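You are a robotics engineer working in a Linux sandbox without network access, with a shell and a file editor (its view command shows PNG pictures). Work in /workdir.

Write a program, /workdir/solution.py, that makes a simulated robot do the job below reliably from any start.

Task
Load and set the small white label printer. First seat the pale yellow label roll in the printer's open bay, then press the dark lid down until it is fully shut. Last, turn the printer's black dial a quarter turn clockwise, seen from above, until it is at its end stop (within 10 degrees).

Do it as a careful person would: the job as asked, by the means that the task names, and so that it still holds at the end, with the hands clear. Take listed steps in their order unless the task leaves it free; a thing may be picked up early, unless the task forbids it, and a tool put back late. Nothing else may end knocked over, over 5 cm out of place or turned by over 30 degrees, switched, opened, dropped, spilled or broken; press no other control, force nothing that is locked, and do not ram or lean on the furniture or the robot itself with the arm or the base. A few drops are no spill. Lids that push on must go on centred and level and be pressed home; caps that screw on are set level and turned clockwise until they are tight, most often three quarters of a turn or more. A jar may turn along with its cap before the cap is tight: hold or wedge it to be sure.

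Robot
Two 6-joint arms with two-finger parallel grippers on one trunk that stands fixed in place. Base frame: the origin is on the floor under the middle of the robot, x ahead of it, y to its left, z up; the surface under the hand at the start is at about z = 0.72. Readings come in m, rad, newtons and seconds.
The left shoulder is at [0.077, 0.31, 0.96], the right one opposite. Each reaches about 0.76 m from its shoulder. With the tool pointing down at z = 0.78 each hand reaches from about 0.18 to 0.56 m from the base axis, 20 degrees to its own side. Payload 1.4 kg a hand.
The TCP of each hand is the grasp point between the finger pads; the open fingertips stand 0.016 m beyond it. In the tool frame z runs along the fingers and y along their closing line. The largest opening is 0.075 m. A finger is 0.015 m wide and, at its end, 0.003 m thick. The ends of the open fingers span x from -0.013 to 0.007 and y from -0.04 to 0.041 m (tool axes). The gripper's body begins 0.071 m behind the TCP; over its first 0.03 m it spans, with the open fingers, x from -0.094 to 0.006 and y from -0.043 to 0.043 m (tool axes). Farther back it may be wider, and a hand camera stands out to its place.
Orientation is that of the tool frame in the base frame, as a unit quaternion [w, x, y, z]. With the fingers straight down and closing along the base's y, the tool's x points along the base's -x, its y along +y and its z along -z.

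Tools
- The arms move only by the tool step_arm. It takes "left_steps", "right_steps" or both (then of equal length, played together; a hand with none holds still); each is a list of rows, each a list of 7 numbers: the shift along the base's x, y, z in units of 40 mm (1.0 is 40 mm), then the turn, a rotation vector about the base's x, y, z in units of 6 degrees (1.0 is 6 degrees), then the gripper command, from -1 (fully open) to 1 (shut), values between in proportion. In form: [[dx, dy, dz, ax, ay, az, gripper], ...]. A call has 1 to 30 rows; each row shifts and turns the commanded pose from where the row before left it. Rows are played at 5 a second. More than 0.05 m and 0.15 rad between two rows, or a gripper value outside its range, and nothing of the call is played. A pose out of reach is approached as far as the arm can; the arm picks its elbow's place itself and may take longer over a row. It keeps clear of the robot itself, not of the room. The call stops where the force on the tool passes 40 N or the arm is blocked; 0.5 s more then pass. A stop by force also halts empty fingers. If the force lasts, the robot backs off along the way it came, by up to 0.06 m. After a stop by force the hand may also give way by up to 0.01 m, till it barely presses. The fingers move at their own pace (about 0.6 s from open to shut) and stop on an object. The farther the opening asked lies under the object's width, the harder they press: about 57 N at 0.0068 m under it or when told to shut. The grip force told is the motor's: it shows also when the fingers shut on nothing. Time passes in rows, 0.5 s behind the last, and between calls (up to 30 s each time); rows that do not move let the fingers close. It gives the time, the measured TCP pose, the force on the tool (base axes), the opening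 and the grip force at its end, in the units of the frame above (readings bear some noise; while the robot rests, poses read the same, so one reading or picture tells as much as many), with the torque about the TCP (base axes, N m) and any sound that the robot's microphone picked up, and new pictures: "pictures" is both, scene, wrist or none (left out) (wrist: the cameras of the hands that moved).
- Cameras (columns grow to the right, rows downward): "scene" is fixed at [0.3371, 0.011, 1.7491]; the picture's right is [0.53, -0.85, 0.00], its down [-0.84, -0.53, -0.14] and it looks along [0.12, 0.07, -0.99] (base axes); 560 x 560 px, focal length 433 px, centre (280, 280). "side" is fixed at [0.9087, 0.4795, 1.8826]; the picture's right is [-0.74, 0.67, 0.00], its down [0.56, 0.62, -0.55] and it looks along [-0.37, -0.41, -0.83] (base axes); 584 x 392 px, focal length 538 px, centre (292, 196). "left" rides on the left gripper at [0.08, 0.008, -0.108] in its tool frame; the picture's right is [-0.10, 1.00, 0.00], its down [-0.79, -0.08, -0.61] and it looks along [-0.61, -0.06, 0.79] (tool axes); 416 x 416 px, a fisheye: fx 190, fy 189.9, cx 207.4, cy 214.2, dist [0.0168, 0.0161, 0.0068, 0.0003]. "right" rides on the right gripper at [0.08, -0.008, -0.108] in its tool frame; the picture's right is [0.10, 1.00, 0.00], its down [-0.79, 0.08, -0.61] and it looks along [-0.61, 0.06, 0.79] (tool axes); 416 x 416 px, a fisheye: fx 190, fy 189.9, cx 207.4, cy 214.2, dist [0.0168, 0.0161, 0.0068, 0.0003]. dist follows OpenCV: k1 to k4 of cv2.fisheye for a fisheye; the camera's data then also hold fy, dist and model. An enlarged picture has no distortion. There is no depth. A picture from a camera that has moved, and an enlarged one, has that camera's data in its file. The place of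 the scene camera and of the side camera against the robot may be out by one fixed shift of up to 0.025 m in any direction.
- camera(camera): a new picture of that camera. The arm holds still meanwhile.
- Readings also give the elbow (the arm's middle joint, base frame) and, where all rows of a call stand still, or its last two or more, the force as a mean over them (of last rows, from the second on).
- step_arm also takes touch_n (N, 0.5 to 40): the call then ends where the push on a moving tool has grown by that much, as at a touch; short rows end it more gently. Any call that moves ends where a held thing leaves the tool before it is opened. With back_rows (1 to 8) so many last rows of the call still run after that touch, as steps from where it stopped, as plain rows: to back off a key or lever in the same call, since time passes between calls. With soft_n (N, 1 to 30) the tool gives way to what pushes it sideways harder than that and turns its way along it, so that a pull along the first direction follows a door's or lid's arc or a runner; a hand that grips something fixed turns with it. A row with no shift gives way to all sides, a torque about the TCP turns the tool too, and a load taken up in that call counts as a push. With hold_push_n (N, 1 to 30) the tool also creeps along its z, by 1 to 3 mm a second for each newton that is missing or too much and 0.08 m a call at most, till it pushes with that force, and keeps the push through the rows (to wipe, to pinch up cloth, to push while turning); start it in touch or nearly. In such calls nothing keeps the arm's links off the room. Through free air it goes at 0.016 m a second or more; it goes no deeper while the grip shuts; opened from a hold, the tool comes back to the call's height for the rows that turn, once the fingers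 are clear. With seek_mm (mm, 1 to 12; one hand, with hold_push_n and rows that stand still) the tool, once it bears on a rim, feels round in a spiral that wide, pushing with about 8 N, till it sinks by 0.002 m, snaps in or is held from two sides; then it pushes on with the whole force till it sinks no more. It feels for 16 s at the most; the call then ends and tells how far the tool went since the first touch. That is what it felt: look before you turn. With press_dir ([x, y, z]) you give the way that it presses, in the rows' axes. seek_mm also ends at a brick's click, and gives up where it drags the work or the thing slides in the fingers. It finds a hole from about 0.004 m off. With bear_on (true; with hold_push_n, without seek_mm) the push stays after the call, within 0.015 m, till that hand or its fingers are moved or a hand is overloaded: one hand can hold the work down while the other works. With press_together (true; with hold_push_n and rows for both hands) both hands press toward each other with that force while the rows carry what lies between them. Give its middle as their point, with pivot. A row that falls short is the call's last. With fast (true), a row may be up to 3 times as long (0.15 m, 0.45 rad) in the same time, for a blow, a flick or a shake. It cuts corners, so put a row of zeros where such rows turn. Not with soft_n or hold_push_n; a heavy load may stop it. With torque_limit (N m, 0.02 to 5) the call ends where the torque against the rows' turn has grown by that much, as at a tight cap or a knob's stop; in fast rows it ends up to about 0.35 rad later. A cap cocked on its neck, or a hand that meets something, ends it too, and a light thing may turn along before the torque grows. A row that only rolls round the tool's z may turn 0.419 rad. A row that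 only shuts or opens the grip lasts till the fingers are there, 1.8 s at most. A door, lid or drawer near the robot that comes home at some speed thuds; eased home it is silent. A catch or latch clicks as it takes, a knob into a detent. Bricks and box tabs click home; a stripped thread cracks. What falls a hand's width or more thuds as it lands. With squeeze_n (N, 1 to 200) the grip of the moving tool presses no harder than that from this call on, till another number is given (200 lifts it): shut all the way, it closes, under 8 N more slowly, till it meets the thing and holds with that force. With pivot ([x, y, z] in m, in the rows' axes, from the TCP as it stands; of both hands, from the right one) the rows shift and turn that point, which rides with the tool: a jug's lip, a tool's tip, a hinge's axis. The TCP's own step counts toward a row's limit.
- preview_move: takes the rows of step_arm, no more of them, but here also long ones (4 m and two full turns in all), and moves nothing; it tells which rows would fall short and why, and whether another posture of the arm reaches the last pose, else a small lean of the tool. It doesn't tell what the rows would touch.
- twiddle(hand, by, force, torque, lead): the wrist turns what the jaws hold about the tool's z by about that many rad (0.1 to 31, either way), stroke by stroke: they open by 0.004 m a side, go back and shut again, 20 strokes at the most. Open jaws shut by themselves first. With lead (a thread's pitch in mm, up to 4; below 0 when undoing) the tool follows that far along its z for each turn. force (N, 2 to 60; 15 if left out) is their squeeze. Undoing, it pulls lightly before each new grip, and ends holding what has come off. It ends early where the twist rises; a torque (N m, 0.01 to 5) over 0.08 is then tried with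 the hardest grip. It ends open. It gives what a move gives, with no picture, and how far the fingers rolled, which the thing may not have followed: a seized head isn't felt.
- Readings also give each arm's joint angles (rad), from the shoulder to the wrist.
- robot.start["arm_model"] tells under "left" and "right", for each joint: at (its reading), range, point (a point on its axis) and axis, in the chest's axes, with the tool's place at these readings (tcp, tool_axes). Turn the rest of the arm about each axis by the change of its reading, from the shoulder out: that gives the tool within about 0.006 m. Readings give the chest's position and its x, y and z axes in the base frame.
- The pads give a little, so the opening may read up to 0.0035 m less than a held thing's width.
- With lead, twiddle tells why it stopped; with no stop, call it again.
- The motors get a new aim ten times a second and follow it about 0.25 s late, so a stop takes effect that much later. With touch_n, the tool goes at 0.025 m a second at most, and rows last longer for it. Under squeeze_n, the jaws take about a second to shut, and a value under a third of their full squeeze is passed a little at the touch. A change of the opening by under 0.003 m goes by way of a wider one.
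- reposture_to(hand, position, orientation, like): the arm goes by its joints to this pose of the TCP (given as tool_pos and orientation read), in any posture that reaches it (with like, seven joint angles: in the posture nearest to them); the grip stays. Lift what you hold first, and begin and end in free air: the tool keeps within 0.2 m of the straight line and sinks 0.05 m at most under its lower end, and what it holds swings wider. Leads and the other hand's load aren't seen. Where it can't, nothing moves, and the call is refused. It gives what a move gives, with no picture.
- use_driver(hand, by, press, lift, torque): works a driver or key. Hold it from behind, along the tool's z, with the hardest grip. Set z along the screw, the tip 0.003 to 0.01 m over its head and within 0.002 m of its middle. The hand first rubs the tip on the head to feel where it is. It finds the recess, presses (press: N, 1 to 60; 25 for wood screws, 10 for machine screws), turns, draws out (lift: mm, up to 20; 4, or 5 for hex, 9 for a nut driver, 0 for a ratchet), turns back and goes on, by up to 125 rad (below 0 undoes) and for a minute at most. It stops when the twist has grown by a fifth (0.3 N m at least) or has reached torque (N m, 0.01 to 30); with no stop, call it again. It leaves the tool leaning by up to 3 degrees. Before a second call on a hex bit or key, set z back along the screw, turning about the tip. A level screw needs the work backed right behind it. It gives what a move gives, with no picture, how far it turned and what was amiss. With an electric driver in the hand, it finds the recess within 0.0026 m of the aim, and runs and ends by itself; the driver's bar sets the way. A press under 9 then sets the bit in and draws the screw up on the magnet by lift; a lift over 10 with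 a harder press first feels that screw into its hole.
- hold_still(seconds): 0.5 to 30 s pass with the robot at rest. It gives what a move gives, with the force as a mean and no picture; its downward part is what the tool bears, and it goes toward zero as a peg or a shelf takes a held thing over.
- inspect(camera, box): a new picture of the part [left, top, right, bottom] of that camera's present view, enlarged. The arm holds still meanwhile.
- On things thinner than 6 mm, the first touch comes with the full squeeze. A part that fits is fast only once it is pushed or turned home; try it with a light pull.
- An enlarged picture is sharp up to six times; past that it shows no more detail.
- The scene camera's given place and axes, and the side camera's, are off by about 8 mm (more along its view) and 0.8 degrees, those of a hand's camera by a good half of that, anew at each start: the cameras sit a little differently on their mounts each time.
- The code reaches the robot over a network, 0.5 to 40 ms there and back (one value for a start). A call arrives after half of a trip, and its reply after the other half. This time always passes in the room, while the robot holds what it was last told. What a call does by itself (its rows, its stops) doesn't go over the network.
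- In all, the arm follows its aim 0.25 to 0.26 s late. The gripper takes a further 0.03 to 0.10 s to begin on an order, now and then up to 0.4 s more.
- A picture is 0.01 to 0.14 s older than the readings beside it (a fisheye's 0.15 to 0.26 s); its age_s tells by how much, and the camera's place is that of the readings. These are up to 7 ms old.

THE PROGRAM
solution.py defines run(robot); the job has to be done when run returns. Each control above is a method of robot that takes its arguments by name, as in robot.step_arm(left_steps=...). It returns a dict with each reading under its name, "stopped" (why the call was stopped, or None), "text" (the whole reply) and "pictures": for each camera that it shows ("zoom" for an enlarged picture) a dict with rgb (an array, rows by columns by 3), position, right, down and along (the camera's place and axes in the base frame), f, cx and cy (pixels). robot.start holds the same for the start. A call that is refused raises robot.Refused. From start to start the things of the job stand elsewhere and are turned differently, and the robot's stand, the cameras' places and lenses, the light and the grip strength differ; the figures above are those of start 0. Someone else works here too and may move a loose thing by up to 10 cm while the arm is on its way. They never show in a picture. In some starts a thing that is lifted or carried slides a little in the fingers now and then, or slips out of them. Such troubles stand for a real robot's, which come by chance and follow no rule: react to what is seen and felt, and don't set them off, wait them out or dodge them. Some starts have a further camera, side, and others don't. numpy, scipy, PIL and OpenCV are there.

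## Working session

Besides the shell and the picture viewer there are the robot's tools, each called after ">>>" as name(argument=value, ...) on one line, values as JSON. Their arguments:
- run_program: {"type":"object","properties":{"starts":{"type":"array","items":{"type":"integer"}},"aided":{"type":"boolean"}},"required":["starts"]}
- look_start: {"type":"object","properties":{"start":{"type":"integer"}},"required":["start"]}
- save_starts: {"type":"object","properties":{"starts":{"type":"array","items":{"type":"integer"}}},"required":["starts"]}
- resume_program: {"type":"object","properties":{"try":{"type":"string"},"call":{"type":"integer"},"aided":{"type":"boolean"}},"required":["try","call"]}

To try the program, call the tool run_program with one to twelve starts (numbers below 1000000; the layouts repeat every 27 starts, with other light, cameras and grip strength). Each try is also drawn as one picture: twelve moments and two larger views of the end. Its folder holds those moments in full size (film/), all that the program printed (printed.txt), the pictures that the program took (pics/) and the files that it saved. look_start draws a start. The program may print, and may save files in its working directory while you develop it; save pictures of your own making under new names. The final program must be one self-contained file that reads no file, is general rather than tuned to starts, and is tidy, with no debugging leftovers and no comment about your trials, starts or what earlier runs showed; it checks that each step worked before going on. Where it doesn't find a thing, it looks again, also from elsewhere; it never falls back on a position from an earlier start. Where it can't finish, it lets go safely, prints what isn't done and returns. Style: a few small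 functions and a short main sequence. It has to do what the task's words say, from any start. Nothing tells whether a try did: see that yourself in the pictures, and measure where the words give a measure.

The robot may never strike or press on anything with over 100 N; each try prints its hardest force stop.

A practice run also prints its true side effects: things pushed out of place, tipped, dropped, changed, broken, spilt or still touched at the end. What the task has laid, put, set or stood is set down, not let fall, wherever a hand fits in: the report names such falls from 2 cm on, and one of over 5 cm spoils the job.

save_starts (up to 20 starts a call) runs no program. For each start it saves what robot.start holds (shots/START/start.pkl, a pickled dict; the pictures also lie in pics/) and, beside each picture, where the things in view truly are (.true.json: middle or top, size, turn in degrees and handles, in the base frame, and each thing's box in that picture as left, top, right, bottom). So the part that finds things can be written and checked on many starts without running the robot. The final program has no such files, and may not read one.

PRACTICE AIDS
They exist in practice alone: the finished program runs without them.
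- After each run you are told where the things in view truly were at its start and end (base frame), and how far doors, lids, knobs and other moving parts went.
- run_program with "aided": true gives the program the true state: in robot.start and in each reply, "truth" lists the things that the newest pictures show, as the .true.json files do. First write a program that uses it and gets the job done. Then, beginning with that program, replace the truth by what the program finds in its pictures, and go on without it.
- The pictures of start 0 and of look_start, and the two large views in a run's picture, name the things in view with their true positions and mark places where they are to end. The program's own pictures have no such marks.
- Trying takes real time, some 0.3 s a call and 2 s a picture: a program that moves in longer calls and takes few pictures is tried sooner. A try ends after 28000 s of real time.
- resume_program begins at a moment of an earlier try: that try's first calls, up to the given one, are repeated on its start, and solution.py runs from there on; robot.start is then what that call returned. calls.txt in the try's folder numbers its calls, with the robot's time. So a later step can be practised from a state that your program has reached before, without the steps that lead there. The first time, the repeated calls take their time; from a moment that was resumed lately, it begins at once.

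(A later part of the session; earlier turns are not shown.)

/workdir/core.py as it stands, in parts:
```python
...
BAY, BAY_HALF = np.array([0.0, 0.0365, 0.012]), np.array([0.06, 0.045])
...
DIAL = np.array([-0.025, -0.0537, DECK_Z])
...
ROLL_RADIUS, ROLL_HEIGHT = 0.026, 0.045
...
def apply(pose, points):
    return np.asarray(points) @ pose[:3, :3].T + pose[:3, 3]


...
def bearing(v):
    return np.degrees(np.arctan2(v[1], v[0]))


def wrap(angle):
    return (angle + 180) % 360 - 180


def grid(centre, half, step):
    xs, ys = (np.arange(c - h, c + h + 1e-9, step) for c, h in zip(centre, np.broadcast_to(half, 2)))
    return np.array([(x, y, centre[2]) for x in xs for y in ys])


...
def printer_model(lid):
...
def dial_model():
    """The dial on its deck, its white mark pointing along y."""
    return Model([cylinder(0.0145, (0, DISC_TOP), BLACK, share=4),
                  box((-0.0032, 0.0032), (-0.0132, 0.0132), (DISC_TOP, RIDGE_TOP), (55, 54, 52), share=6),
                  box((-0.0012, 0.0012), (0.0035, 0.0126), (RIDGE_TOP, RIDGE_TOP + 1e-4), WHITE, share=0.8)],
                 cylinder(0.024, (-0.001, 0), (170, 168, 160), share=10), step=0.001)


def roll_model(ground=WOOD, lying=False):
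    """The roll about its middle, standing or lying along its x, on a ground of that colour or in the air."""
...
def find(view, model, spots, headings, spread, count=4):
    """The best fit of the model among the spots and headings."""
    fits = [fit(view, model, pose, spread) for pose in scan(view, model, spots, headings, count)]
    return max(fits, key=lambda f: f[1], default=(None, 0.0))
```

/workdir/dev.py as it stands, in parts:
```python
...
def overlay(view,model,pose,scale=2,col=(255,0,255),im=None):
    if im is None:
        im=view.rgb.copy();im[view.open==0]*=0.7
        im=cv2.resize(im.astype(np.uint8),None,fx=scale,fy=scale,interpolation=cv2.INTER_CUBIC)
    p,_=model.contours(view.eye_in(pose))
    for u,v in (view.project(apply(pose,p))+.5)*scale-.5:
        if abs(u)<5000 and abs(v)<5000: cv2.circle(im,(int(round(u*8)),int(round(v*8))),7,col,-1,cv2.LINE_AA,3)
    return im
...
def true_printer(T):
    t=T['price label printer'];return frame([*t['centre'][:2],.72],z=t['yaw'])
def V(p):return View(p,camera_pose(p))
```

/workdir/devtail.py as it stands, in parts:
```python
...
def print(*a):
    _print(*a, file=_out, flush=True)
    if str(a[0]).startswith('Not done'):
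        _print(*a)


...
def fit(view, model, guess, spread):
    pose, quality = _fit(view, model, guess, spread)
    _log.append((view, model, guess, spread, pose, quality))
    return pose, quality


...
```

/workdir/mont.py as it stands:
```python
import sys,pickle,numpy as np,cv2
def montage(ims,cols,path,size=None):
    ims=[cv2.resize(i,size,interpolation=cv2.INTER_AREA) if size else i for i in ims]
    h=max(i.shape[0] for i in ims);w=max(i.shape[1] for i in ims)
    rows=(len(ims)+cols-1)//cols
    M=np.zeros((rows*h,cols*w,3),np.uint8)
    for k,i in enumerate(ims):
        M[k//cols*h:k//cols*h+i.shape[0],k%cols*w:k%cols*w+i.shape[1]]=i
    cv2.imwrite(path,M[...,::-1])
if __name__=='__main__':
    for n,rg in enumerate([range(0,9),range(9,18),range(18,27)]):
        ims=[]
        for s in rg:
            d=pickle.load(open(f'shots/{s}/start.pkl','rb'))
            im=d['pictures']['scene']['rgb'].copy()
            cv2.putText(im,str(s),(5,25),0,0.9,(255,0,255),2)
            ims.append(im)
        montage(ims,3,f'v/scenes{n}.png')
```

```bash
cd /workdir && cat runs/010_start2/log.txt | cut -c1-330; echo; cat runs/010_start15/log.txt | cut -c1-260
```

```text
[0.58520527 0.00199541 0.72      ] [0.70996171 0.18428175 0.7425    ]
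   mv l t 10.8 [0.5391 0.0484 0.8961] err [-0.8  1.9  4.1] [ 0.1 -0.1  0.2] lag [0 0 0 0 0 0] F [-0.6 -0.2  1.1] M [0.06 0.09 0.09] w 0.0749 0.1 slack 0.051  
  printer 0.74 [ 0.5825 -0.0171  0.72  ] dz -0.0006 skew [-0.3  1.5 -0.2]
plan 0.008008050411302342 42 0 0.003
   mv l t 14.4 [0.7045 0.1626 0.8859] err [-2.8 -2.6  3.4] [ 0.2  0.1 -0.5] lag [0 0 0 0 0 0] F [-12.8   2.7  -0.8] M [ 0.   -0.02  0.01] w 0.0749 0.0 slack 0.032  
  roll 0.7 [0.7048 0.1682 0.7464]
   mv l t 17.0 [0.7047 0.1637 0.826 ] err [-0.1 -4.5  9.6] [-0.1 -0.7 -0.5] lag [0 0 0 0 0 0] F [ 0.8 -0.5  1.9] M [ 0.01  0.09 -0.04] w 0.0749 0.1 slack 0.034  
  roll 0.7 [0.7053 0.1677 0.7454]
   mv l t 19.3 [0.7065 0.1644 0.7677] err [ 1.2 -3.3  7.4] [-0.2 -0.6 -0.3] lag [0 0 0 0 0 0] F [-8.   1.4  1.6] M [ 0.01 -0.01 -0.06] w 0.0749 0.0 slack 0.011  
   mv l t 20.5 [0.7054 0.1668 0.7613] err [ 0.1 -0.9  1. ] [-0.1 -0.2 -0.1] lag [-1  3 -6  0  1  0] F [-7.7  2.2  2.6] M [-0.02 -0.04 -0.01] w 0.0749 0.1 slack 0.011  
  roll 0.57 [0.7059 0.1677 0.7445]
   mv l t 22.9 [0.7075 0.1673 0.7609] err [ 2.2 -0.4  0.6] [-0.1 -0.4  0. ] lag [-1  3 -6  0  1  0] F [ 6.2 -2.9  2. ] M [ 0.03  0.17 -0.01] w 0.0511 58.9 slack 0.010  
   mv l t 24.8 [0.7137 0.1664 0.7969] err [ -6.6   1.7 -21.1] [0.4 2.6 0.2] lag [-1  3 -6  0  1  0] F [13.7 -3.9 -1.8] M [0.05 0.13 0.01] w 0.0511 58.8 slack 0.009  
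   mv l t 25.9 [0.7053 0.1674 0.8678] err [0. 0. 0.] [0. 0. 0.] lag [0 0 0 0 0 0] F [-5.9  0.9 -0.7] M [ 0.01 -0.12  0.02] w 0.0511 58.3 slack 0.000  ['left hand out of reach, approached as far as the arm can: row 3 (row 3: the arm is stretched; short by 0.017 m and 0.017 rad)']
   TRUE held [(' roll', [0.703, 0.168, 0.849], -119.0, 0), ('l lid', 105.0), (' dial', -30.0), ('inter', [0.581, -0.015, 0.759], -135.0, 0)]
   mv l t 30.3 [0.2553 0.3281 1.0241] err [ 5.3 -1.9  4.1] [-0.2 -0.9  0.1] lag [0 0 0 0 0 0] F [ 1.1 -0.6 -0.6] M [-0.02 -0.03  0.03] w 0.0511 59.0 slack 0.144  
   TRUE lost [(' roll', [0.245, 0.328, 1.012], -103.0, 41), ('l lid', 105.0), (' dial', -30.0), ('inter', [0.581, -0.015, 0.759], -135.0, 0)]

[0.54978292 0.02918632 0.72      ] [0.58717201 0.16417439 0.7425    ]
   mv l t 11.6 [0.5014 0.0739 0.8944] err [-2.9  0.4  2.4] [ 0.  -0.1  0.4] lag [0 0 0 0 0 0] F [-3.3  2.   1.2] M [-0.03  0.04  0.05] w 0.0749 0.1 slack 0.086  
  printer 0.68 [0.5469 0.0162 0.72  ] dz -0.0014 skew [ 0.2  1.8 -2.9]
plan 0.012183750875960042 32 0 0
   mv l t 14.8 [0.5816 0.1512 0.8862] err [-2.6 -0.   3.7] [ 0.1 -0.2 -0.7] lag [0 0 0 0 0 0] F [-6.3  1.9 -0.4] M [ 0.    0.02 -0.05] w 0.0749 0.1 slack 0.065  
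  roll 0.72 [0.5846 0.1566 0.7438]
   mv l t 17.3 [0.5868 0.1532 0.8243] err [ 2.2 -3.4 10.5] [-0.2 -0.7 -0.5] lag [0 0 0 0 0 0] F [-0.6 -0.1  1.8] M [ 0.01  0.05 -0.02] w 0.0749 0.0 slack 0.080  
  roll 0.71 [0.5849 0.156  0.7445]
   mv l t 19.6 [0.5858 0.1534 0.7718] err [ 0.9 -2.6  9.6] [-0.1 -0.8 -0.5] lag [0 0 0 0 0 0] F [-1.   0.3  1.8] M [ 0.02  0.05 -0.01] w 0.0749 0.0 slack 0.088  
   mv l t 20.7 [0.5839 0.1547 0.7626] err [-1.  -1.3  0.4] [ 0.  -0.  -0.1] lag [-1  2 -8  0  1  0] F [-2.2 -0.6  1.9] M [ 0.01  0.04 -0.01] w 0.0749 0.1 slack 0.088  
  roll 0.59 [0.5856 0.156  0.7442]
   mv l t 23.3 [0.5836 0.1555 0.7617] err [-1.3 -0.5 -0.5] [0.1 0.1 0.1] lag [-1  2 -8  0  1  0] F [-4.2  1.6  2.4] M [ 0.02 -0.06 -0.08] w 0.0506 51.0 slack 0.088  
   mv l t 25.1 [0.5942 0.1534 0.7976] err [ -8.1   2.2 -21.1] [0.7 2.4 0.1] lag [-1  2 -8  0  1  0] F [ 2.2 -0.5 -2.7] M [ 0.02  0.02 -0.04] w 0.0506 51.2 slack 0.088  
   mv l t 27.8 [0.535  0.027  0.8872] err [-2.2  1.3 -0. ] [0.4 0.1 0.4] lag [0 0 0 0 0 0] F [-5.8  4.  -1.4] M [-0.07 -0.09  0.03] w 0.0506 50.8 slack 0.056  
   TRUE held [(' roll', [0.535, 0.03, 0.867], -142.0, 0), ('l lid', 105.0), (' dial', -30.0), ('inter', [0.546, 0.02, 0.759], -135.0, 0)]
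held 0.5849787230076997 [0.0077 0.001  0.0158] [0.0072 0.     0.0162] [-0.53  0.   -0.85] [-0.54  0.   -0.84]
  printer 0.54 [0.5463 0.0158 0.72  ] dz -0.0028 skew [ 0.4  1.9 -2.7]
   mv l t 30.6 [ 0.5691 -0.006   0.8682] err [-1.5  2.   1.2] [-0.1  0.  -0.1] lag [0 0 0 0 0 0] F [-7.7  5.  -1.7] M [-0.02 -0.1  -0.04] w 0.0505 50.8 slack 0.019  
   mv l t 32.6 [ 0.571  -0.0075  0.8236] err [0. 0. 0.] [0. 0. 0.] lag [0 0 0 0 0 0] F [ 1.4 -1.1 -0.8] M [-0.04 -0.02 -0.02] w 0.0 30.6 slack 0.030 stopped in row 4 (left hand): the held thing left the tool; the commanded pose is now the measured one 
   mv l t 33.8 [ 0.5715 -0.0083  0.8196] err [ 0.9 -0.3  2.6] [ 0.2 -0.1 -0. ] lag [ 0  0 -5  0  0  0] F [-6.6  4.1  0.3] M [-0.05 -0.04 -0.03] w 0.0 30.0 slack 0.027  
   mv l t 35.1 [ 0.5754 -0.0103  0.7957] err [ 4.8 -2.3 11.7] [-0.2 -0.7 -0. ] lag [ 0  0 -5  0  0  0] F [ 0.9 -0.6  3.2] M [0.02 0.14 0.02] w 0.0 31.1 slack 0.029  
   mv l t 36.2 [ 0.5776 -0.012   0.795 ] err [ 7. -4. 11.] [-0.9 -1.7 -0.1] lag [ -4   1 -15   0   1   0] F [-0.2  0.3  4.4] M [0.03 0.08 0.01] w 0.0 30.6 slack 0.032  
   mv l t 37.4 [ 0.5772 -0.0123  0.7945] err [ 6.6 -4.3 10.5] [-1.  -1.8 -0.1] lag [-10   5 -23   1   2   0] F [ 2.9 -2.5  7.1] M [ 0.04  0.11 -0.04] w 0.0 31.3 slack 0.032  
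   mv l t 38.5 [ 0.5772 -0.0117  0.7941] err [ 6.6 -3.7 10.1] [-1.  -1.7 -0.1] lag [-15   8 -32   2   4   0] F [-3.4  2.7  7.4] M [ 0.08  0.07 -0.01] w 0.0 30.6 slack 0.032  
   mv l t 39.8 [ 0.5773 -0.0116  0.7939] err [ 6.7 -3.6  9.9] [-0.8 -1.4 -0.1] lag [-20  11 -40   3   5   0] F [ 0.4 -0.5  8.4] M [0.1  0.04 0.04] w 0.0 30.7 slack 0.031  
   mv l t 41.0 [ 0.5786 -0.0118  0.7928] err [ 8.  -3.8 16.8] [-1.  -1.8  0. ] lag [-20  14 -45   3   5   0] F [-8.   4.4 10.7] M [0.02 0.09 0.03] w 0.0 30.1 slack 0.032  
   mv l t 42.1 [ 0.5788 -0.0117  0.7927] err [ 8.2 -3.7 20.7] [-1.  -1.8  0. ] lag [-20  14 -45   3   5   0] F [-6.3  2.7 13.3] M [0.07 0.1  0.02] w 0.0 30.7 slack 0.031  
   mv l t 43.3 [ 0.5819 -0.0144  0.7923] err [11.3 -6.4 24.3] [-1.5 -2.6  0. ] lag [-20  14 -45   3   5   0] F [-7.8  4.3 13.5] M [0.09 0.1  0.02] w 0.0 31.2 slack 0.031  
   mv l t 44.4 [ 0.5832 -0.0146  0.7923] err [12.6 -6.6 28.3] [-1.6 -2.8  0.1] lag [-20  14 -45   3   5   0] F [-6.7  3.8 14.1] M [0.08 0.12 0.01] w 0.0 30.7 slack 0.031  
   mv l t 46.5 [ 0.5978 -0.0101  0.7938] err [27.2 -2.1 29.8] [-2.3 -5.2  1.4] lag [-20  14 -45   3   5   0] F [-1.4  3.8 12.1] M [-0.16  0.31 -0.06] w 0.0583 0.1 slack 0.030  
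   mv l t 48.9 [ 0.5774 -0.0082  0.7979] err [-18.4  14.4 -54.1] [3.6 5.4 0.5] lag [-20  14 -45   3   5   0] F [ 3.6 -2.  -1.6] M [-0.09 -0.09  0.  ] w 0.0585 0.0 slack 0.034  
   mv l t 53.4 [0.2495 0.328  1.0188] err [-0.5 -2.  -1.2] [-0.3  0.6  0.1] lag [0 0 0 0 0 0] F [ 0.  -2.  -1.5] M [0.01 0.01 0.05] w 0.0585 0.1 slack 0.148  
```

```bash
cd /workdir && for s in 1 5 6 7 9 13; do echo == $s; grep -v '^   mv' runs/010_start$s/log.txt | cut -c1-250; done; cat dev.py; cat runs/010_start1/printed.txt
```

```text
== 1
[ 0.54478357 -0.04941525  0.72      ] [0.57703162 0.11628433 0.7425    ]
  printer 0.67 [ 0.543  -0.0562  0.72  ] dz -0.0018 skew [-0.2  1.6  2.4]
plan 0.009144257050815443 40 0 0.006
  roll 0.72 [0.5761 0.1083 0.7444]
  roll 0.67 [0.576  0.1077 0.7443]
  roll 0.61 [0.5769 0.1079 0.7439]
   TRUE held [(' roll', [0.535, -0.043, 0.865], -160.0, 1), ('l lid', 105.0), (' dial', -30.0), ('inter', [0.546, -0.05, 0.759], -135.0, 0)]
held 0.6891786456108093 [0.0094 0.0015 0.012 ] [ 0.0095 -0.0002  0.0116] [-0.65 -0.   -0.76] [-0.65  0.01 -0.76]
  printer 0.65 [ 0.5431 -0.0556  0.72  ] dz -0.0044 skew [-0.8  1.8  2.7]
== 5
[ 0.55132658 -0.06808801  0.72      ] [0.60212047 0.17507704 0.7425    ]
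  printer 0.63 [ 0.5429 -0.0529  0.72  ] dz -0.0002 skew [-1.3  0.4  1.6]
plan 0.009144257050815443 40 0 0
  roll 0.69 [0.5962 0.1912 0.7421]
  roll 0.66 [0.5967 0.1919 0.7418]
  roll 0.54 [0.5975 0.1918 0.7413]
   TRUE held [(' roll', [0.533, -0.044, 0.865], 144.0, 1), ('l lid', 105.0), (' dial', -30.0), ('inter', [0.546, -0.05, 0.759], -135.0, 0)]
held 0.7150774568483974 [ 0.0071 -0.0003  0.0128] [ 0.0069 -0.0002  0.0122] [-0.64  0.   -0.77] [-0.64 -0.   -0.76]
  printer 0.62 [ 0.5451 -0.0509  0.72  ] dz -0.0009 skew [-2.2  0.6  1.7]
== 6
[ 0.51874297 -0.08012161  0.72      ] [0.54381651 0.10974108 0.7425    ]
  printer 0.64 [ 0.5098 -0.0916  0.72  ] dz -0.0032 skew [-1.3  2.7 -1.4]
plan 0.00985696917829759 38 0 0.003
  roll 0.63 [0.5306 0.0986 0.7436]
  roll 0.67 [0.5309 0.0981 0.7429]
  roll 0.55 [0.5305 0.0958 0.7431]
   TRUE held [(' roll', [0.505, -0.074, 0.862], 122.0, 1), ('l lid', 105.0), (' dial', -30.0), ('inter', [0.51, -0.086, 0.759], -135.0, 0)]
held 0.6212578519530918 [ 0.0108 -0.0029  0.012 ] [0.0106 0.0001 0.012 ] [-0.62  0.   -0.78] [-0.62  0.   -0.78]
  printer 0.62 [ 0.5078 -0.0912  0.72  ] dz -0.0062 skew [-1.1  2.6 -1.1]
== 7
[ 0.5147718  -0.01538327  0.72      ] [0.51767335 0.17098869 0.7425    ]
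  printer 0.65 [ 0.5082 -0.0203  0.72  ] dz -0.0011 skew [1.4 1.2 1.9]
plan 0.012183750875960042 32 0 0
  roll 0.7 [0.5168 0.1676 0.7424]
  roll 0.64 [0.5169 0.1675 0.7421]
  roll 0.61 [0.5173 0.1671 0.7421]
   TRUE held [(' roll', [0.502, -0.004, 0.867], -153.0, 0), ('l lid', 105.0), (' dial', -30.0), ('inter', [0.51, -0.015, 0.759], -135.0, 0)]
held 0.5337530486491504 [ 0.0066 -0.0007  0.0155] [0.006  0.0002 0.0149] [-0.52  0.   -0.85] [-0.53  0.01 -0.85]
  printer 0.53 [ 0.5083 -0.0204  0.72  ] dz -0.0024 skew [1.  1.7 2. ]
== 9
[ 0.56726897 -0.1002463   0.72      ] [0.51229554 0.03938601 0.7425    ]
  printer 0.65 [ 0.5813 -0.0871  0.72  ] dz 0.0011 skew [-0.5  0.2  0.2]
plan 0.001344483571445506 54 0 0.009
  roll 0.69 [0.5286 0.055  0.7424]
  roll 0.68 [0.5284 0.0537 0.7412]
  roll 0.41 [0.5291 0.0524 0.7408]
   TRUE held [(' roll', [0.575, -0.078, 0.864], -175.0, 1), ('l lid', 105.0), (' dial', -30.0), ('inter', [0.581, -0.086, 0.759], -135.0, 0)]
held 0.0005207149709652488 [0.011  0.0002 0.0081] [ 0.0111 -0.0001  0.0064] [-0.81  0.   -0.59] [-0.81  0.   -0.59]
  printer 0.65 [ 0.5812 -0.0876  0.72  ] dz 0.0003 skew [-0.5  0.5  0.4]
== 13
[ 0.57223444 -0.05243805  0.72      ] [0.605147   0.07110315 0.7425    ]
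  printer 0.69 [ 0.5463 -0.0552  0.72  ] dz -0.0016 skew [-0.4  1.8 -1.2]
plan 0.009144257050815443 40 0 0.003
  roll 0.75 [0.5759 0.0693 0.7443]
  roll 0.73 [0.5749 0.0682 0.7441]
  roll 0.64 [0.5737 0.0661 0.7428]
   TRUE held [(' roll', [0.532, -0.04, 0.865], -162.0, 1), ('l lid', 105.0), (' dial', -30.0), ('inter', [0.546, -0.05, 0.759], -135.0, 0)]
held 0.4940038323402405 [ 0.01   -0.0023  0.0103] [ 0.0102 -0.0001  0.0094] [-0.64 -0.01 -0.77] [-0.65 -0.   -0.76]
  printer 0.67 [ 0.5462 -0.0547  0.72  ] dz -0.0029 skew [-0.4  1.9 -1. ]
from core import *
import pickle,time
from mont import montage
def overlay(view,model,pose,scale=2,col=(255,0,255),im=None):
    if im is None:
        im=view.rgb.copy();im[view.open==0]*=0.7
        im=cv2.resize(im.astype(np.uint8),None,fx=scale,fy=scale,interpolation=cv2.INTER_CUBIC)
    p,_=model.contours(view.eye_in(pose))
    for u,v in (view.project(apply(pose,p))+.5)*scale-.5:
        if abs(u)<5000 and abs(v)<5000: cv2.circle(im,(int(round(u*8)),int(round(v*8))),7,col,-1,cv2.LINE_AA,3)
    return im
def toolpose(r,s):
    q=r[s+'_orientation'];T=np.eye(4);T[:3,:3]=Rotation.from_quat([*q[1:],q[0]]).as_matrix();T[:3,3]=r[s+'_tool_pos'];return T
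def show6(T):
    return '%s mm %s deg'%(np.round(T[:3,3]*1000,1),np.round(np.degrees(Rotation.from_matrix(T[:3,:3]).as_rotvec()),1))
def true_printer(T):
    t=T['price label printer'];return frame([*t['centre'][:2],.72],z=t['yaw'])
def V(p):return View(p,camera_pose(p))
```

View /workdir/runs/010_start15/film.png

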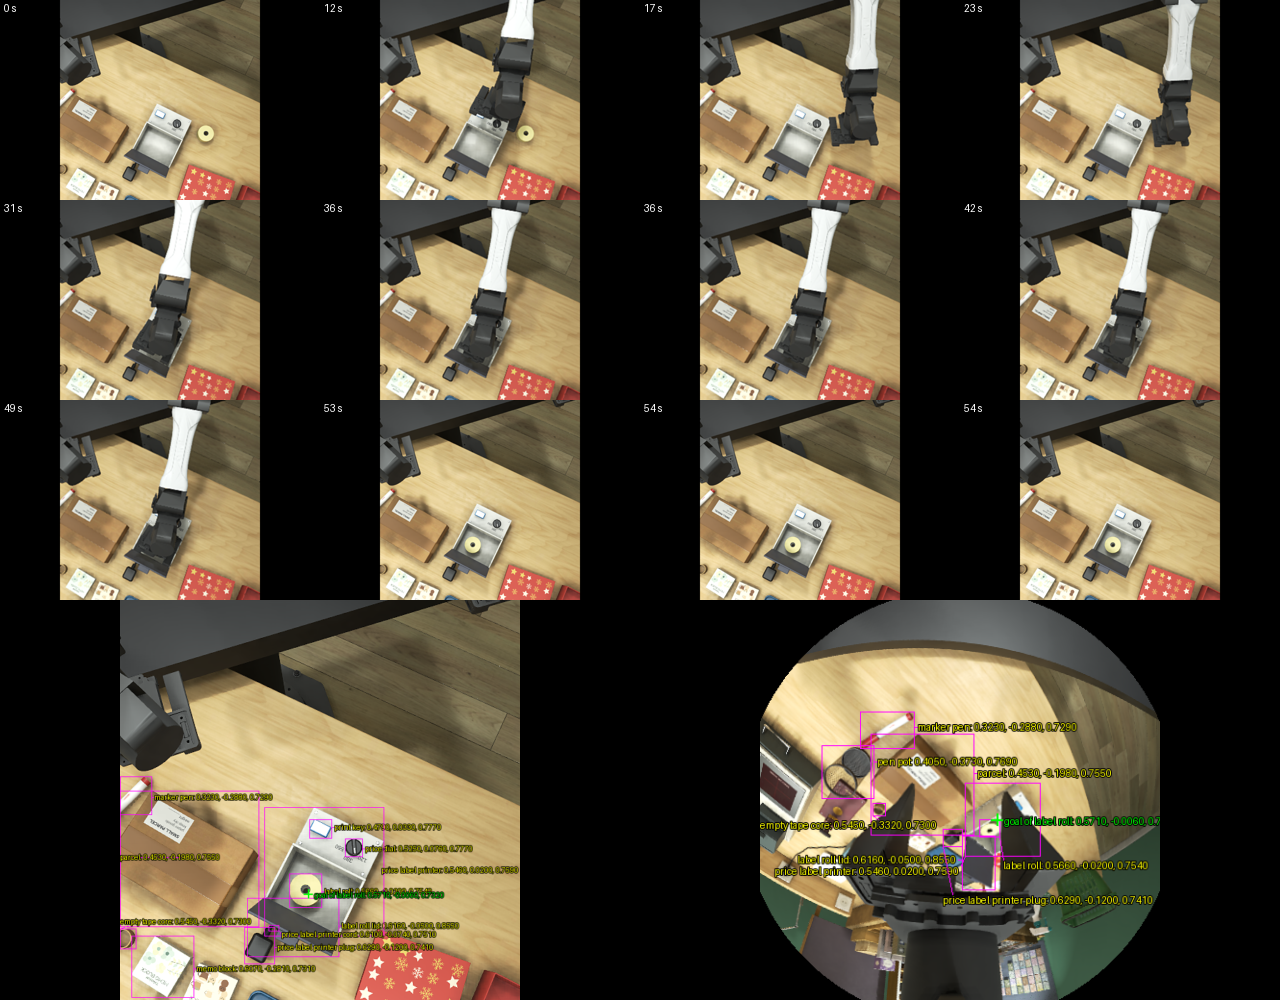

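```bash
cd /workdir && cat runs/010_start15/calls.txt | cut -c1-200; cat runs/010_start15/printed.txt; ls runs/010_start15/pics runs/010_start15/film
```

```text
1 11.6 s step_arm
2 11.6 s camera
3 14.8 s step_arm
4 14.8 s camera
5 17.3 s step_arm
6 17.3 s camera
7 19.6 s step_arm
8 20.7 s step_arm
9 20.7 s camera
10 23.3 s step_arm
11 25.1 s step_arm
12 27.8 s step_arm
13 27.8 s camera
14 27.9 s camera
15 30.6 s step_arm
16 32.6 s step_arm
17 33.8 s step_arm
18 35.1 s step_arm
19 36.2 s step_arm
20 37.4 s step_arm
21 38.5 s step_arm
22 39.8 s step_arm
23 39.9 s camera
24 41.0 s step_arm
25 42.1 s step_arm
26 43.3 s step_arm
27 44.4 s step_arm
28 46.5 s step_arm
29 48.9 s step_arm
30 53.4 s step_arm
31 53.4 s camera
32 53.5 s inspect
33 53.5 s camera
runs/010_start15/film:
00_0s.png
01_12s.png
02_17s.png
03_23s.png
04_31s.png
05_36s.png
06_36s.png
07_42s.png
08_49s.png
09_53s.png
10_54s.png
11_54s.png

runs/010_start15/pics:
000_left.json
000_left.png
000_right.json
000_right.png
000_scene.json
000_scene.png
000_side.json
000_side.png
003_left.json
003_left.png
005_left.json
005_left.png
008_left.json
008_left.png
011_left.json
011_left.png
016_left.json
016_left.png
017_left.json
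017_left.png
028_left.json
028_left.png
038_scene.json
038_scene.png
039_zoom.json
039_zoom.png
040_scene.json
040_scene.png
```

```bash
cd /workdir && export OMP_NUM_THREADS=1 OPENBLAS_NUM_THREADS=1 && cat > t10.py <<'E'
from dev import *
import glob
ims=[]
for f in sorted(glob.glob('runs/010_*/zoom.pkl')):
    d=pickle.load(open(f,'rb'));z=d['zoom'];view=V(z)
    T={t['name']:t for t in d['truth']}
    t0=time.time()
    p,q=fit(view,printer_model(105),d['printer'],[.005]*3+[.02]*3)
    t1=time.time()
    out=[]
    for lying in (False,True):
        h=ROLL_RADIUS if lying else ROLL_HEIGHT/2
        m=roll_model((150,148,140),lying)
        spots=apply(p,grid(BAY+(0,0,h),BAY_HALF-0.022,0.003))
        r,qr=find(view,m,spots,range(0,180,15) if lying else [0],[.003]*3+[0,0,.1*lying],1)
        out.append((r,qr,m))
    t2=time.time()
    c=apply(p,DIAL);hd=bearing(p[:,0])
    s,qd=find(view,dial_model(),grid(c,0.002,0.001),hd-np.arange(-65,70,5),[.002]*3+[0,0,.08],1)
    tp=true_printer(T)
    print(f,z['rgb'].shape,round(z['f']),'q %.2f'%q,'roll',[round(o[1],2) for o in out],np.round(apply(np.linalg.inv(p),out[0][0][:3,3])-BAY,4),np.round(apply(np.linalg.inv(tp),T['label roll']['centre'])-BAY,4),'dial %.2f %.1f'%(qd,wrap(hd-bearing(s[:,0]))),np.round([t1-t0,t2-t1,time.time()-t2],1))
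    im=overlay(view,printer_model(105),p,1);im=overlay(view,out[0][2],out[0][0],1,(0,255,0),im);im=overlay(view,dial_model(),s,1,(255,0,0),im);ims.append(im)
montage(ims,4,'v/z.png',(450,450))
print([t for t in d['truth'] if t['name'] in('label roll','label roll lid','price dial')])
E
python t10.py; grep -n "slack" runs/010_start9/log.txt | cut -c1-220
```

```text
runs/010_start1/zoom.pkl (560, 560, 3) 1911 q 0.55 roll [np.float64(0.51), np.float64(0.23)] [-0.      0.0086  0.0245] [-0.0014  0.0073  0.022 ] dial 0.81 -28.8 [1.3 1.  0.6]
runs/010_start13/zoom.pkl (560, 560, 3) 2043 q 0.52 roll [np.float64(0.58), np.float64(0.25)] [-0.0021  0.0077  0.0252] [-0.0028  0.0073  0.022 ] dial 0.58 -29.4 [1.4 1.1 0.6]
runs/010_start15/zoom.pkl (560, 560, 3) 1818 q 0.34 roll [np.float64(0.64), np.float64(0.19)] [0.0175 0.0084 0.0252] [0.0141 0.0059 0.022 ] dial 0.60 -26.6 [1.3 1.1 0.5]
runs/010_start5/zoom.pkl (560, 560, 3) 2080 q 0.54 roll [np.float64(0.64), np.float64(0.15)] [-0.0024  0.0021  0.0257] [-0.0007  0.001   0.022 ] dial 0.52 -29.2 [1.2 1.1 0.6]
runs/010_start6/zoom.pkl (560, 560, 3) 2005 q 0.54 roll [np.float64(0.58), np.float64(0.25)] [0.0011 0.0051 0.0241] [0.     0.0045 0.022 ] dial 0.56 -31.2 [1.4 1.  0.6]
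runs/010_start7/zoom.pkl (560, 560, 3) 2023 q 0.66 roll [np.float64(0.74), np.float64(0.15)] [-0.0017  0.0011  0.0222] [-0.0021  0.0038  0.022 ] dial 0.57 -28.5 [1.3 1.1 0.6]
runs/010_start9/zoom.pkl (560, 560, 3) 1942 q 0.61 roll [np.float64(0.66), np.float64(0.21)] [0.     0.014  0.0257] [0.0007 0.0137 0.022 ] dial 0.61 -29.7 [1.1 0.9 0.6]
[{'name': 'label roll', 'centre': [0.616, -0.122, 0.754], 'size': [0.052, 0.052, 0.045], 'yaw': -176.0, 'tilt': 0, 'foot_top_z': [0.732, 0.777]}, {'name': 'label roll lid', 'centre': [0.651, -0.156, 0.855], 'handles': [[0.666, -0.171, 0.891]], 'moves': 'turns', 'axis': [0.71, 0.71, 0.0], 'pivot': [0.688, -0.101, 0.802], 'now': 105.0, 'shut_open': [0.0, 105.0]}, {'name': 'price dial', 'centre': [0.561, -0.03, 0.777], 'handles': [[0.561, -0.03, 0.784]], 'moves': 'turns', 'axis': [0.0, 0.0, -1.0], 'pivot': [0.561, -0.03, 0.77], 'now': -30.0, 'shut_open': [-60.0, 60.0]}]
2:   mv l t 12.1 [ 0.5222 -0.0544  0.8952] err [0.  1.1 3.2] [-0.2  0.2  0.5] lag [0 0 0 0 0 0] F [-5.5  3.5  0.3] M [0.01 0.05 0.07] w 0.075 0.0 slack 0.054  
5:   mv l t 15.1 [0.5267 0.0496 0.8758] err [ 0.4 -2.9 -6.7] [ 0.3  0.7 -0.4] lag [0 0 0 0 0 0] F [ 4.8 -3.4 -1.2] M [ 0.05  0.04 -0.05] w 0.075 0.0 slack 0.160  
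7:   mv l t 17.6 [0.5317 0.052  0.8175] err [ 3.1 -3.   5.1] [-0.2 -0.6 -0.2] lag [0 0 0 0 0 0] F [ 1.2 -0.3  2.6] M [0.01 0.06 0.03] w 0.075 0.0 slack 0.173  
9:   mv l t 20.0 [0.5288 0.0526 0.7547] err [ 0.4 -1.1  0.4] [ 0.2 -0.1 -0.1] lag [0 0 0 0 0 0] F [-1.9  1.3  2.6] M [ 0.02  0.06 -0.02] w 0.075 0.1 slack 0.173  
11:   mv l t 22.3 [0.5289 0.0522 0.7545] err [ 0.5 -1.5  0.2] [ 0.2 -0.  -0.1] lag [0 0 0 0 0 0] F [-1.7  0.7  1.7] M [-0.01  0.07 -0.03] w 0.0506 59.2 slack 0.173  
12:   mv l t 24.2 [0.5421 0.0463 0.8035] err [ -4.8   2.2 -15.1] [ 1.1  1.9 -0.2] lag [0 0 0 0 0 0] F [ 0.5 -0.8 -4.5] M [ 0.   -0.07  0.03] w 0.0506 59.3 slack 0.174  
13:   mv l t 26.7 [ 0.5766 -0.0798  0.8787] err [-1.5  4.2 -3.9] [-0.   0.6  0.8] lag [0 0 0 0 0 0] F [-5.9  4.9 -0.7] M [-0.04 -0.03  0.06] w 0.0506 59.4 slack 0.051  
17:   mv l t 29.2 [ 0.6144 -0.1175  0.859 ] err [-0.1  2.9 -3.2] [0.4 0.7 0.1] lag [0 0 0 0 0 0] F [ 3.7 -1.7  0.1] M [-0.03 -0.01 -0.04] w 0.0506 59.2 slack 0.002  
18:   mv l t 30.3 [ 0.6116 -0.1185  0.8506] err [ -2.9   1.9 -11.6] [0.8 0.9 0. ] lag [ 0 -2  3  0 -1  0] F [-3.4  2.6 -1.5] M [-0.03  0.03  0.  ] w 0.0506 58.8 slack 0.003  
19:   mv l t 31.4 [ 0.6131 -0.1197  0.8531] err [-1.4  0.7 -9.1] [0.5 0.6 0.2] lag [ 2 -4 12 -1 -1  0] F [-1.9  1.2 -1.6] M [ 0.01 -0.02 -0.05] w 0.0506 59.3 slack 0.003  
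20:   mv l t 32.6 [ 0.6143 -0.1209  0.8612] err [-0.2 -0.5 -1. ] [ 0.1  0.  -0. ] lag [ 3 -5 19 -1 -2  0] F [ 1.2 -0.1 -2.5] M [-0.05  0.01  0.01] w 0.0506 59.2 slack 0.002  
21:   mv l t 33.9 [ 0.6161 -0.1218  0.8337] err [ 1.6 -1.4 21.5] [-0.9 -1.4  0. ] lag [ 3 -5 19 -1 -2  0] F [-4.9  4.7  1. ] M [0.03 0.03 0.04] w 0.0506 58.4 slack 0.009  
22:   mv l t 35.0 [ 0.6131 -0.1203  0.8076] err [-1.4  0.1 -4.6] [ 0.2  0.3 -0. ] lag [ 2 -3  2 -1 -1  0] F [-1.6  0.1 -0.3] M [0.05 0.07 0.04] w 0.0506 59.4 slack 0.008  
23:   mv l t 36.1 [ 0.6157 -0.1211  0.8126] err [ 1.2 -0.7  0.4] [-0.   0.  -0.1] lag [ 3 -4  6 -1 -1  0] F [-5.4  3.2  0. ] M [-0.03 -0.05  0.03] w 0.0506 58.9 slack 0.006  
24:   mv l t 37.4 [ 0.6144 -0.1212  0.781 ] err [-0.1 -0.8  1.8] [ 0.   0.1 -0.1] lag [ 3 -4  6 -1 -1  0] F [-2.8  3.7  0.5] M [0.04 0.07 0.03] w 0.0506 58.7 slack 0.008  
25:   mv l t 38.6 [ 0.6158 -0.1214  0.7753] err [ 1.3 -1.   4.1] [-0.   0.  -0.1] lag [ 3 -4  6 -1 -1  0] F [-2.5  1.3  0.8] M [0.   0.06 0.03] w 0.0506 58.7 slack 0.007  
26:   mv l t 39.7 [ 0.6157 -0.1212  0.7708] err [ 1.2 -0.8  3.6] [0.  0.  0.1] lag [ 3 -4  6 -1 -1  0] F [-11.    7.3   1.6] M [-0.03 -0.08  0.02] w 0.0506 59.1 slack 0.007  
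27:   mv l t 40.8 [ 0.6165 -0.1221  0.7703] err [ 2.  -1.7  7.1] [-0.2 -0.2  0. ] lag [ 3 -4  6 -1 -1  0] F [-1.4  1.9  2.4] M [0.04 0.02 0.03] w 0.0506 59.5 slack 0.006  
28:   mv l t 42.0 [ 0.6174 -0.1229  0.7695] err [ 2.9 -2.5 10.3] [-0.4 -0.4 -0. ] lag [ 3 -4  6 -1 -1  0] F [-6.9  4.8  1.8] M [0.08 0.09 0.05] w 0.0506 59.4 slack 0.006  
29:   mv l t 44.3 [ 0.6173 -0.1228  0.7698] err [ 2.8 -2.4 10.6] [-0.4 -0.4 -0. ] lag [ 3 -4  6 -1 -1  0] F [-1.   0.4 -0.1] M [ 0.    0.01 -0.02] w 0.0578 0.2 slack 0.006  
30:   mv l t 46.6 [ 0.6331 -0.1342  0.8477] err [ 2.4 -2.1 -8. ] [-0.1  0.3 -0.1] lag [ 3 -4  6 -1 -1  0] F [-0.9 -0.4 -1.5] M [-0.01 -0.05  0.  ] w 0.0578 0.0 slack 0.005  
31:   mv l t 51.9 [0.2496 0.3265 1.0159] err [-0.4 -3.5 -4.1] [-0.4  0.8  0.2] lag [0 0 0 0 0 0] F [-0.1 -0.6 -2.2] M [-0.04 -0.04  0.  ] w 0.0578 0.0 slack 0.150  
```

View /workdir/v/z.png

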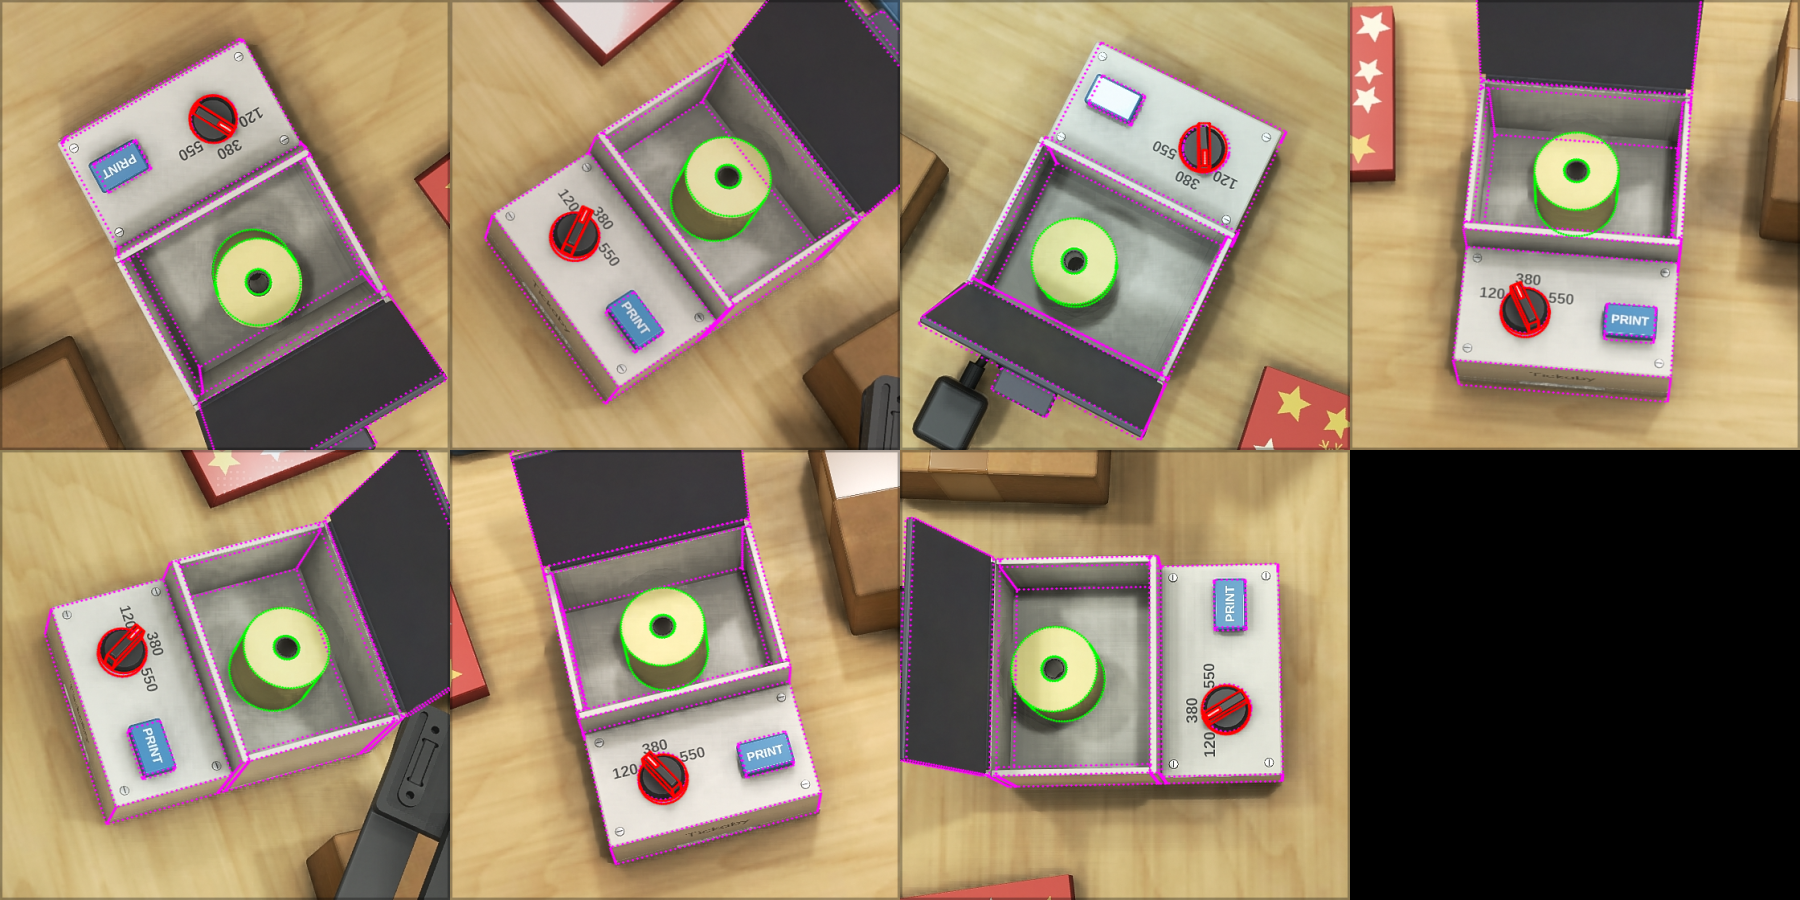

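```bash
cd /workdir && export OMP_NUM_THREADS=1 OPENBLAS_NUM_THREADS=1 && cat > t11.py <<'E'
from dev import *
import glob,json,collections
tall=collections.defaultdict(list);lay={}
for s in range(27):
    T={}
    for f in glob.glob(f'shots/{s}/**/*.true.json',recursive=True):
        d=json.load(open(f))
        for t in (d if isinstance(d,list) else d.get('things',d)):
            T[t['name']]=t
    st=pickle.load(open(f'shots/{s}/start.pkl','rb'))
    p=true_printer(T)
    print(s,np.round(p[:2,3],3),T['price label printer']['yaw'],'roll in printer',np.round(apply(np.linalg.inv(p),T['label roll']['centre'])[:2],3),'dial',T['price dial']['now'],'lid',T['label roll lid']['now'],'L',np.round(st['left_tool_pos'],2),'R',np.round(st['right_tool_pos'],2),'side' in st['pictures'])
    for n,t in T.items():
        if 'size' in t and 'centre' in t:
            top=t['centre'][2]+t['size'][2]/2
            tall[n].append((top,*apply(np.linalg.inv(p),t['centre'])[:2],*t['size'][:2]))
for n,v in tall.items():
    v=np.array(v)
    if np.hypot(v[:,1],v[:,2]).min()<0.6: print('%-28s n=%d top %.3f  xp %.2f..%.2f yp %.2f..%.2f size %.2f %.2f'%(n,len(v),v[:,0].max(),v[:,1].min(),v[:,1].max(),v[:,2].min(),v[:,2].max(),v[0,3],v[0,4]))
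print([t for n,t in T.items() if 'goal' in n or 'goal' in str(t)])
E
python t11.py
```

```text
0 [ 0.546 -0.05 ] -135.0 roll in printer [-0.16  -0.124] dial -30.0 lid 105.0 L [0.27 0.45 1.  ] R [ 0.28 -0.17  1.  ] True
1 [ 0.546 -0.05 ] -135.0 roll in printer [-0.136 -0.093] dial -30.0 lid 105.0 L [0.27 0.45 1.  ] R [ 0.29 -0.16  1.  ] True
2 [ 0.581 -0.015] -135.0 roll in printer [-0.216 -0.04 ] dial -30.0 lid 105.0 L [0.29 0.16 1.  ] R [ 0.3  -0.13  1.  ] True
3 [ 0.546 -0.05 ] -135.0 roll in printer [-0.238 -0.142] dial -30.0 lid 105.0 L [0.27 0.46 1.  ] R [ 0.29 -0.15  1.  ] True
4 [ 0.546 -0.121] -135.0 roll in printer [-0.195 -0.165] dial -30.0 lid 105.0 L [0.28 0.43 1.  ] R [ 0.28 -0.18  1.  ] True
5 [ 0.546 -0.05 ] -135.0 roll in printer [-0.205 -0.134] dial -30.0 lid 105.0 L [0.27 0.45 1.  ] R [ 0.3  -0.15  1.  ] True
6 [ 0.51  -0.086] -135.0 roll in printer [-0.146 -0.117] dial -30.0 lid 105.0 L [0.28 0.44 1.02] R [ 0.33 -0.22  1.  ] True
7 [ 0.51  -0.015] -135.0 roll in printer [-0.135 -0.127] dial -30.0 lid 105.0 L [0.26 0.46 1.  ] R [ 0.3  -0.15  1.01] True
8 [ 0.546 -0.05 ] -135.0 roll in printer [-0.275 -0.139] dial -30.0 lid 105.0 L [0.27 0.46 1.  ] R [ 0.31 -0.13  1.  ] True
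9 [ 0.581 -0.086] -135.0 roll in printer [-0.06  -0.136] dial -30.0 lid 105.0 L [0.28 0.44 1.  ] R [ 0.3  -0.15  1.02] True
10 [ 0.475 -0.051] -135.0 roll in printer [-0.221 -0.061] dial -30.0 lid 105.0 L [0.27 0.45 1.02] R [ 0.31 -0.12  1.  ] True
11 [ 0.546 -0.05 ] -135.0 roll in printer [-0.213 -0.187] dial -30.0 lid 105.0 L [0.27 0.46 1.  ] R [ 0.29 -0.16  1.  ] True
12 [ 0.546 -0.051] -135.0 roll in printer [-0.218 -0.188] dial -30.0 lid 105.0 L [0.27 0.46 1.  ] R [ 0.26 -0.09  1.  ] True
13 [ 0.546 -0.05 ] -135.0 roll in printer [-0.107 -0.066] dial -30.0 lid 105.0 L [0.27 0.45 1.  ] R [ 0.29 -0.16  1.  ] True
14 [ 0.475 -0.05 ] -135.0 roll in printer [-0.182 -0.094] dial -30.0 lid 105.0 L [0.27 0.45 1.  ] R [ 0.29 -0.15  1.  ] True
15 [0.546 0.02 ] -135.0 roll in printer [-0.124 -0.07 ] dial -30.0 lid 105.0 L [0.25 0.47 1.  ] R [ 0.31 -0.14  1.01] True
16 [ 0.51  -0.086] -135.0 roll in printer [-0.093 -0.194] dial -30.0 lid 105.0 L [0.28 0.44 1.  ] R [ 0.29 -0.15  1.  ] True
17 [ 0.546 -0.05 ] -135.0 roll in printer [-0.195 -0.132] dial -30.0 lid 105.0 L [0.27 0.45 1.03] R [ 0.3  -0.13  1.  ] True
18 [ 0.546 -0.05 ] -135.0 roll in printer [-0.216 -0.136] dial -30.0 lid 105.0 L [0.27 0.45 1.  ] R [ 0.3  -0.15  1.  ] True
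19 [ 0.581 -0.015] -135.0 roll in printer [-0.121 -0.062] dial -30.0 lid 105.0 L [0.26 0.46 1.02] R [ 0.25 -0.1   1.03] True
20 [ 0.51  -0.015] -135.0 roll in printer [-0.243 -0.093] dial -30.0 lid 105.0 L [0.26 0.47 1.  ] R [ 0.3  -0.15  1.01] True
21 [ 0.546 -0.05 ] -135.0 roll in printer [-0.243 -0.187] dial -30.0 lid 105.0 L [0.26 0.46 1.03] R [ 0.31 -0.13  1.  ] True
22 [0.546 0.02 ] -135.0 roll in printer [-0.209 -0.161] dial -30.0 lid 105.0 L [0.25 0.48 1.  ] R [ 0.26 -0.07  1.  ] True
23 [ 0.51  -0.015] -135.0 roll in printer [-0.266 -0.058] dial -30.0 lid 105.0 L [0.26 0.47 1.  ] R [ 0.31 -0.12  1.  ] True
24 [ 0.51  -0.086] -135.0 roll in printer [-0.204 -0.091] dial -30.0 lid 105.0 L [0.28 0.44 1.  ] R [ 0.33 -0.22  1.  ] True
25 [ 0.51  -0.015] -135.0 roll in printer [-0.183 -0.203] dial -30.0 lid 105.0 L [0.26 0.47 1.  ] R [ 0.26 -0.08  1.  ] True
26 [ 0.475 -0.05 ] -135.0 roll in printer [-0.249 -0.11 ] dial -30.0 lid 105.0 L [0.27 0.46 1.  ] R [ 0.29 -0.16  1.  ] True
label roll                   n=27 top 0.764  xp -0.28..-0.06 yp -0.20..-0.04 size 0.05 0.05
parcel                       n=27 top 0.790  xp 0.22..0.22 yp 0.09..0.09 size 0.20 0.14
marker pen                   n=27 top 0.738  xp 0.37..0.38 yp 0.06..0.06 size 0.14 0.02
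price label printer          n=27 top 0.798  xp -0.00..0.00 yp -0.00..0.00 size 0.13 0.17
pen pot                      n=27 top 0.818  xp 0.38..0.38 yp 0.18..0.18 size 0.08 0.08
price label printer plug     n=23 top 0.762  xp 0.04..0.04 yp 0.16..0.16 size 0.04 0.04
empty tape core              n=17 top 0.740  xp 0.25..0.25 yp 0.25..0.25 size 0.03 0.03
memo block                   n=9 top 0.742  xp 0.08..0.17 yp 0.26..0.26 size 0.07 0.07
[]
```

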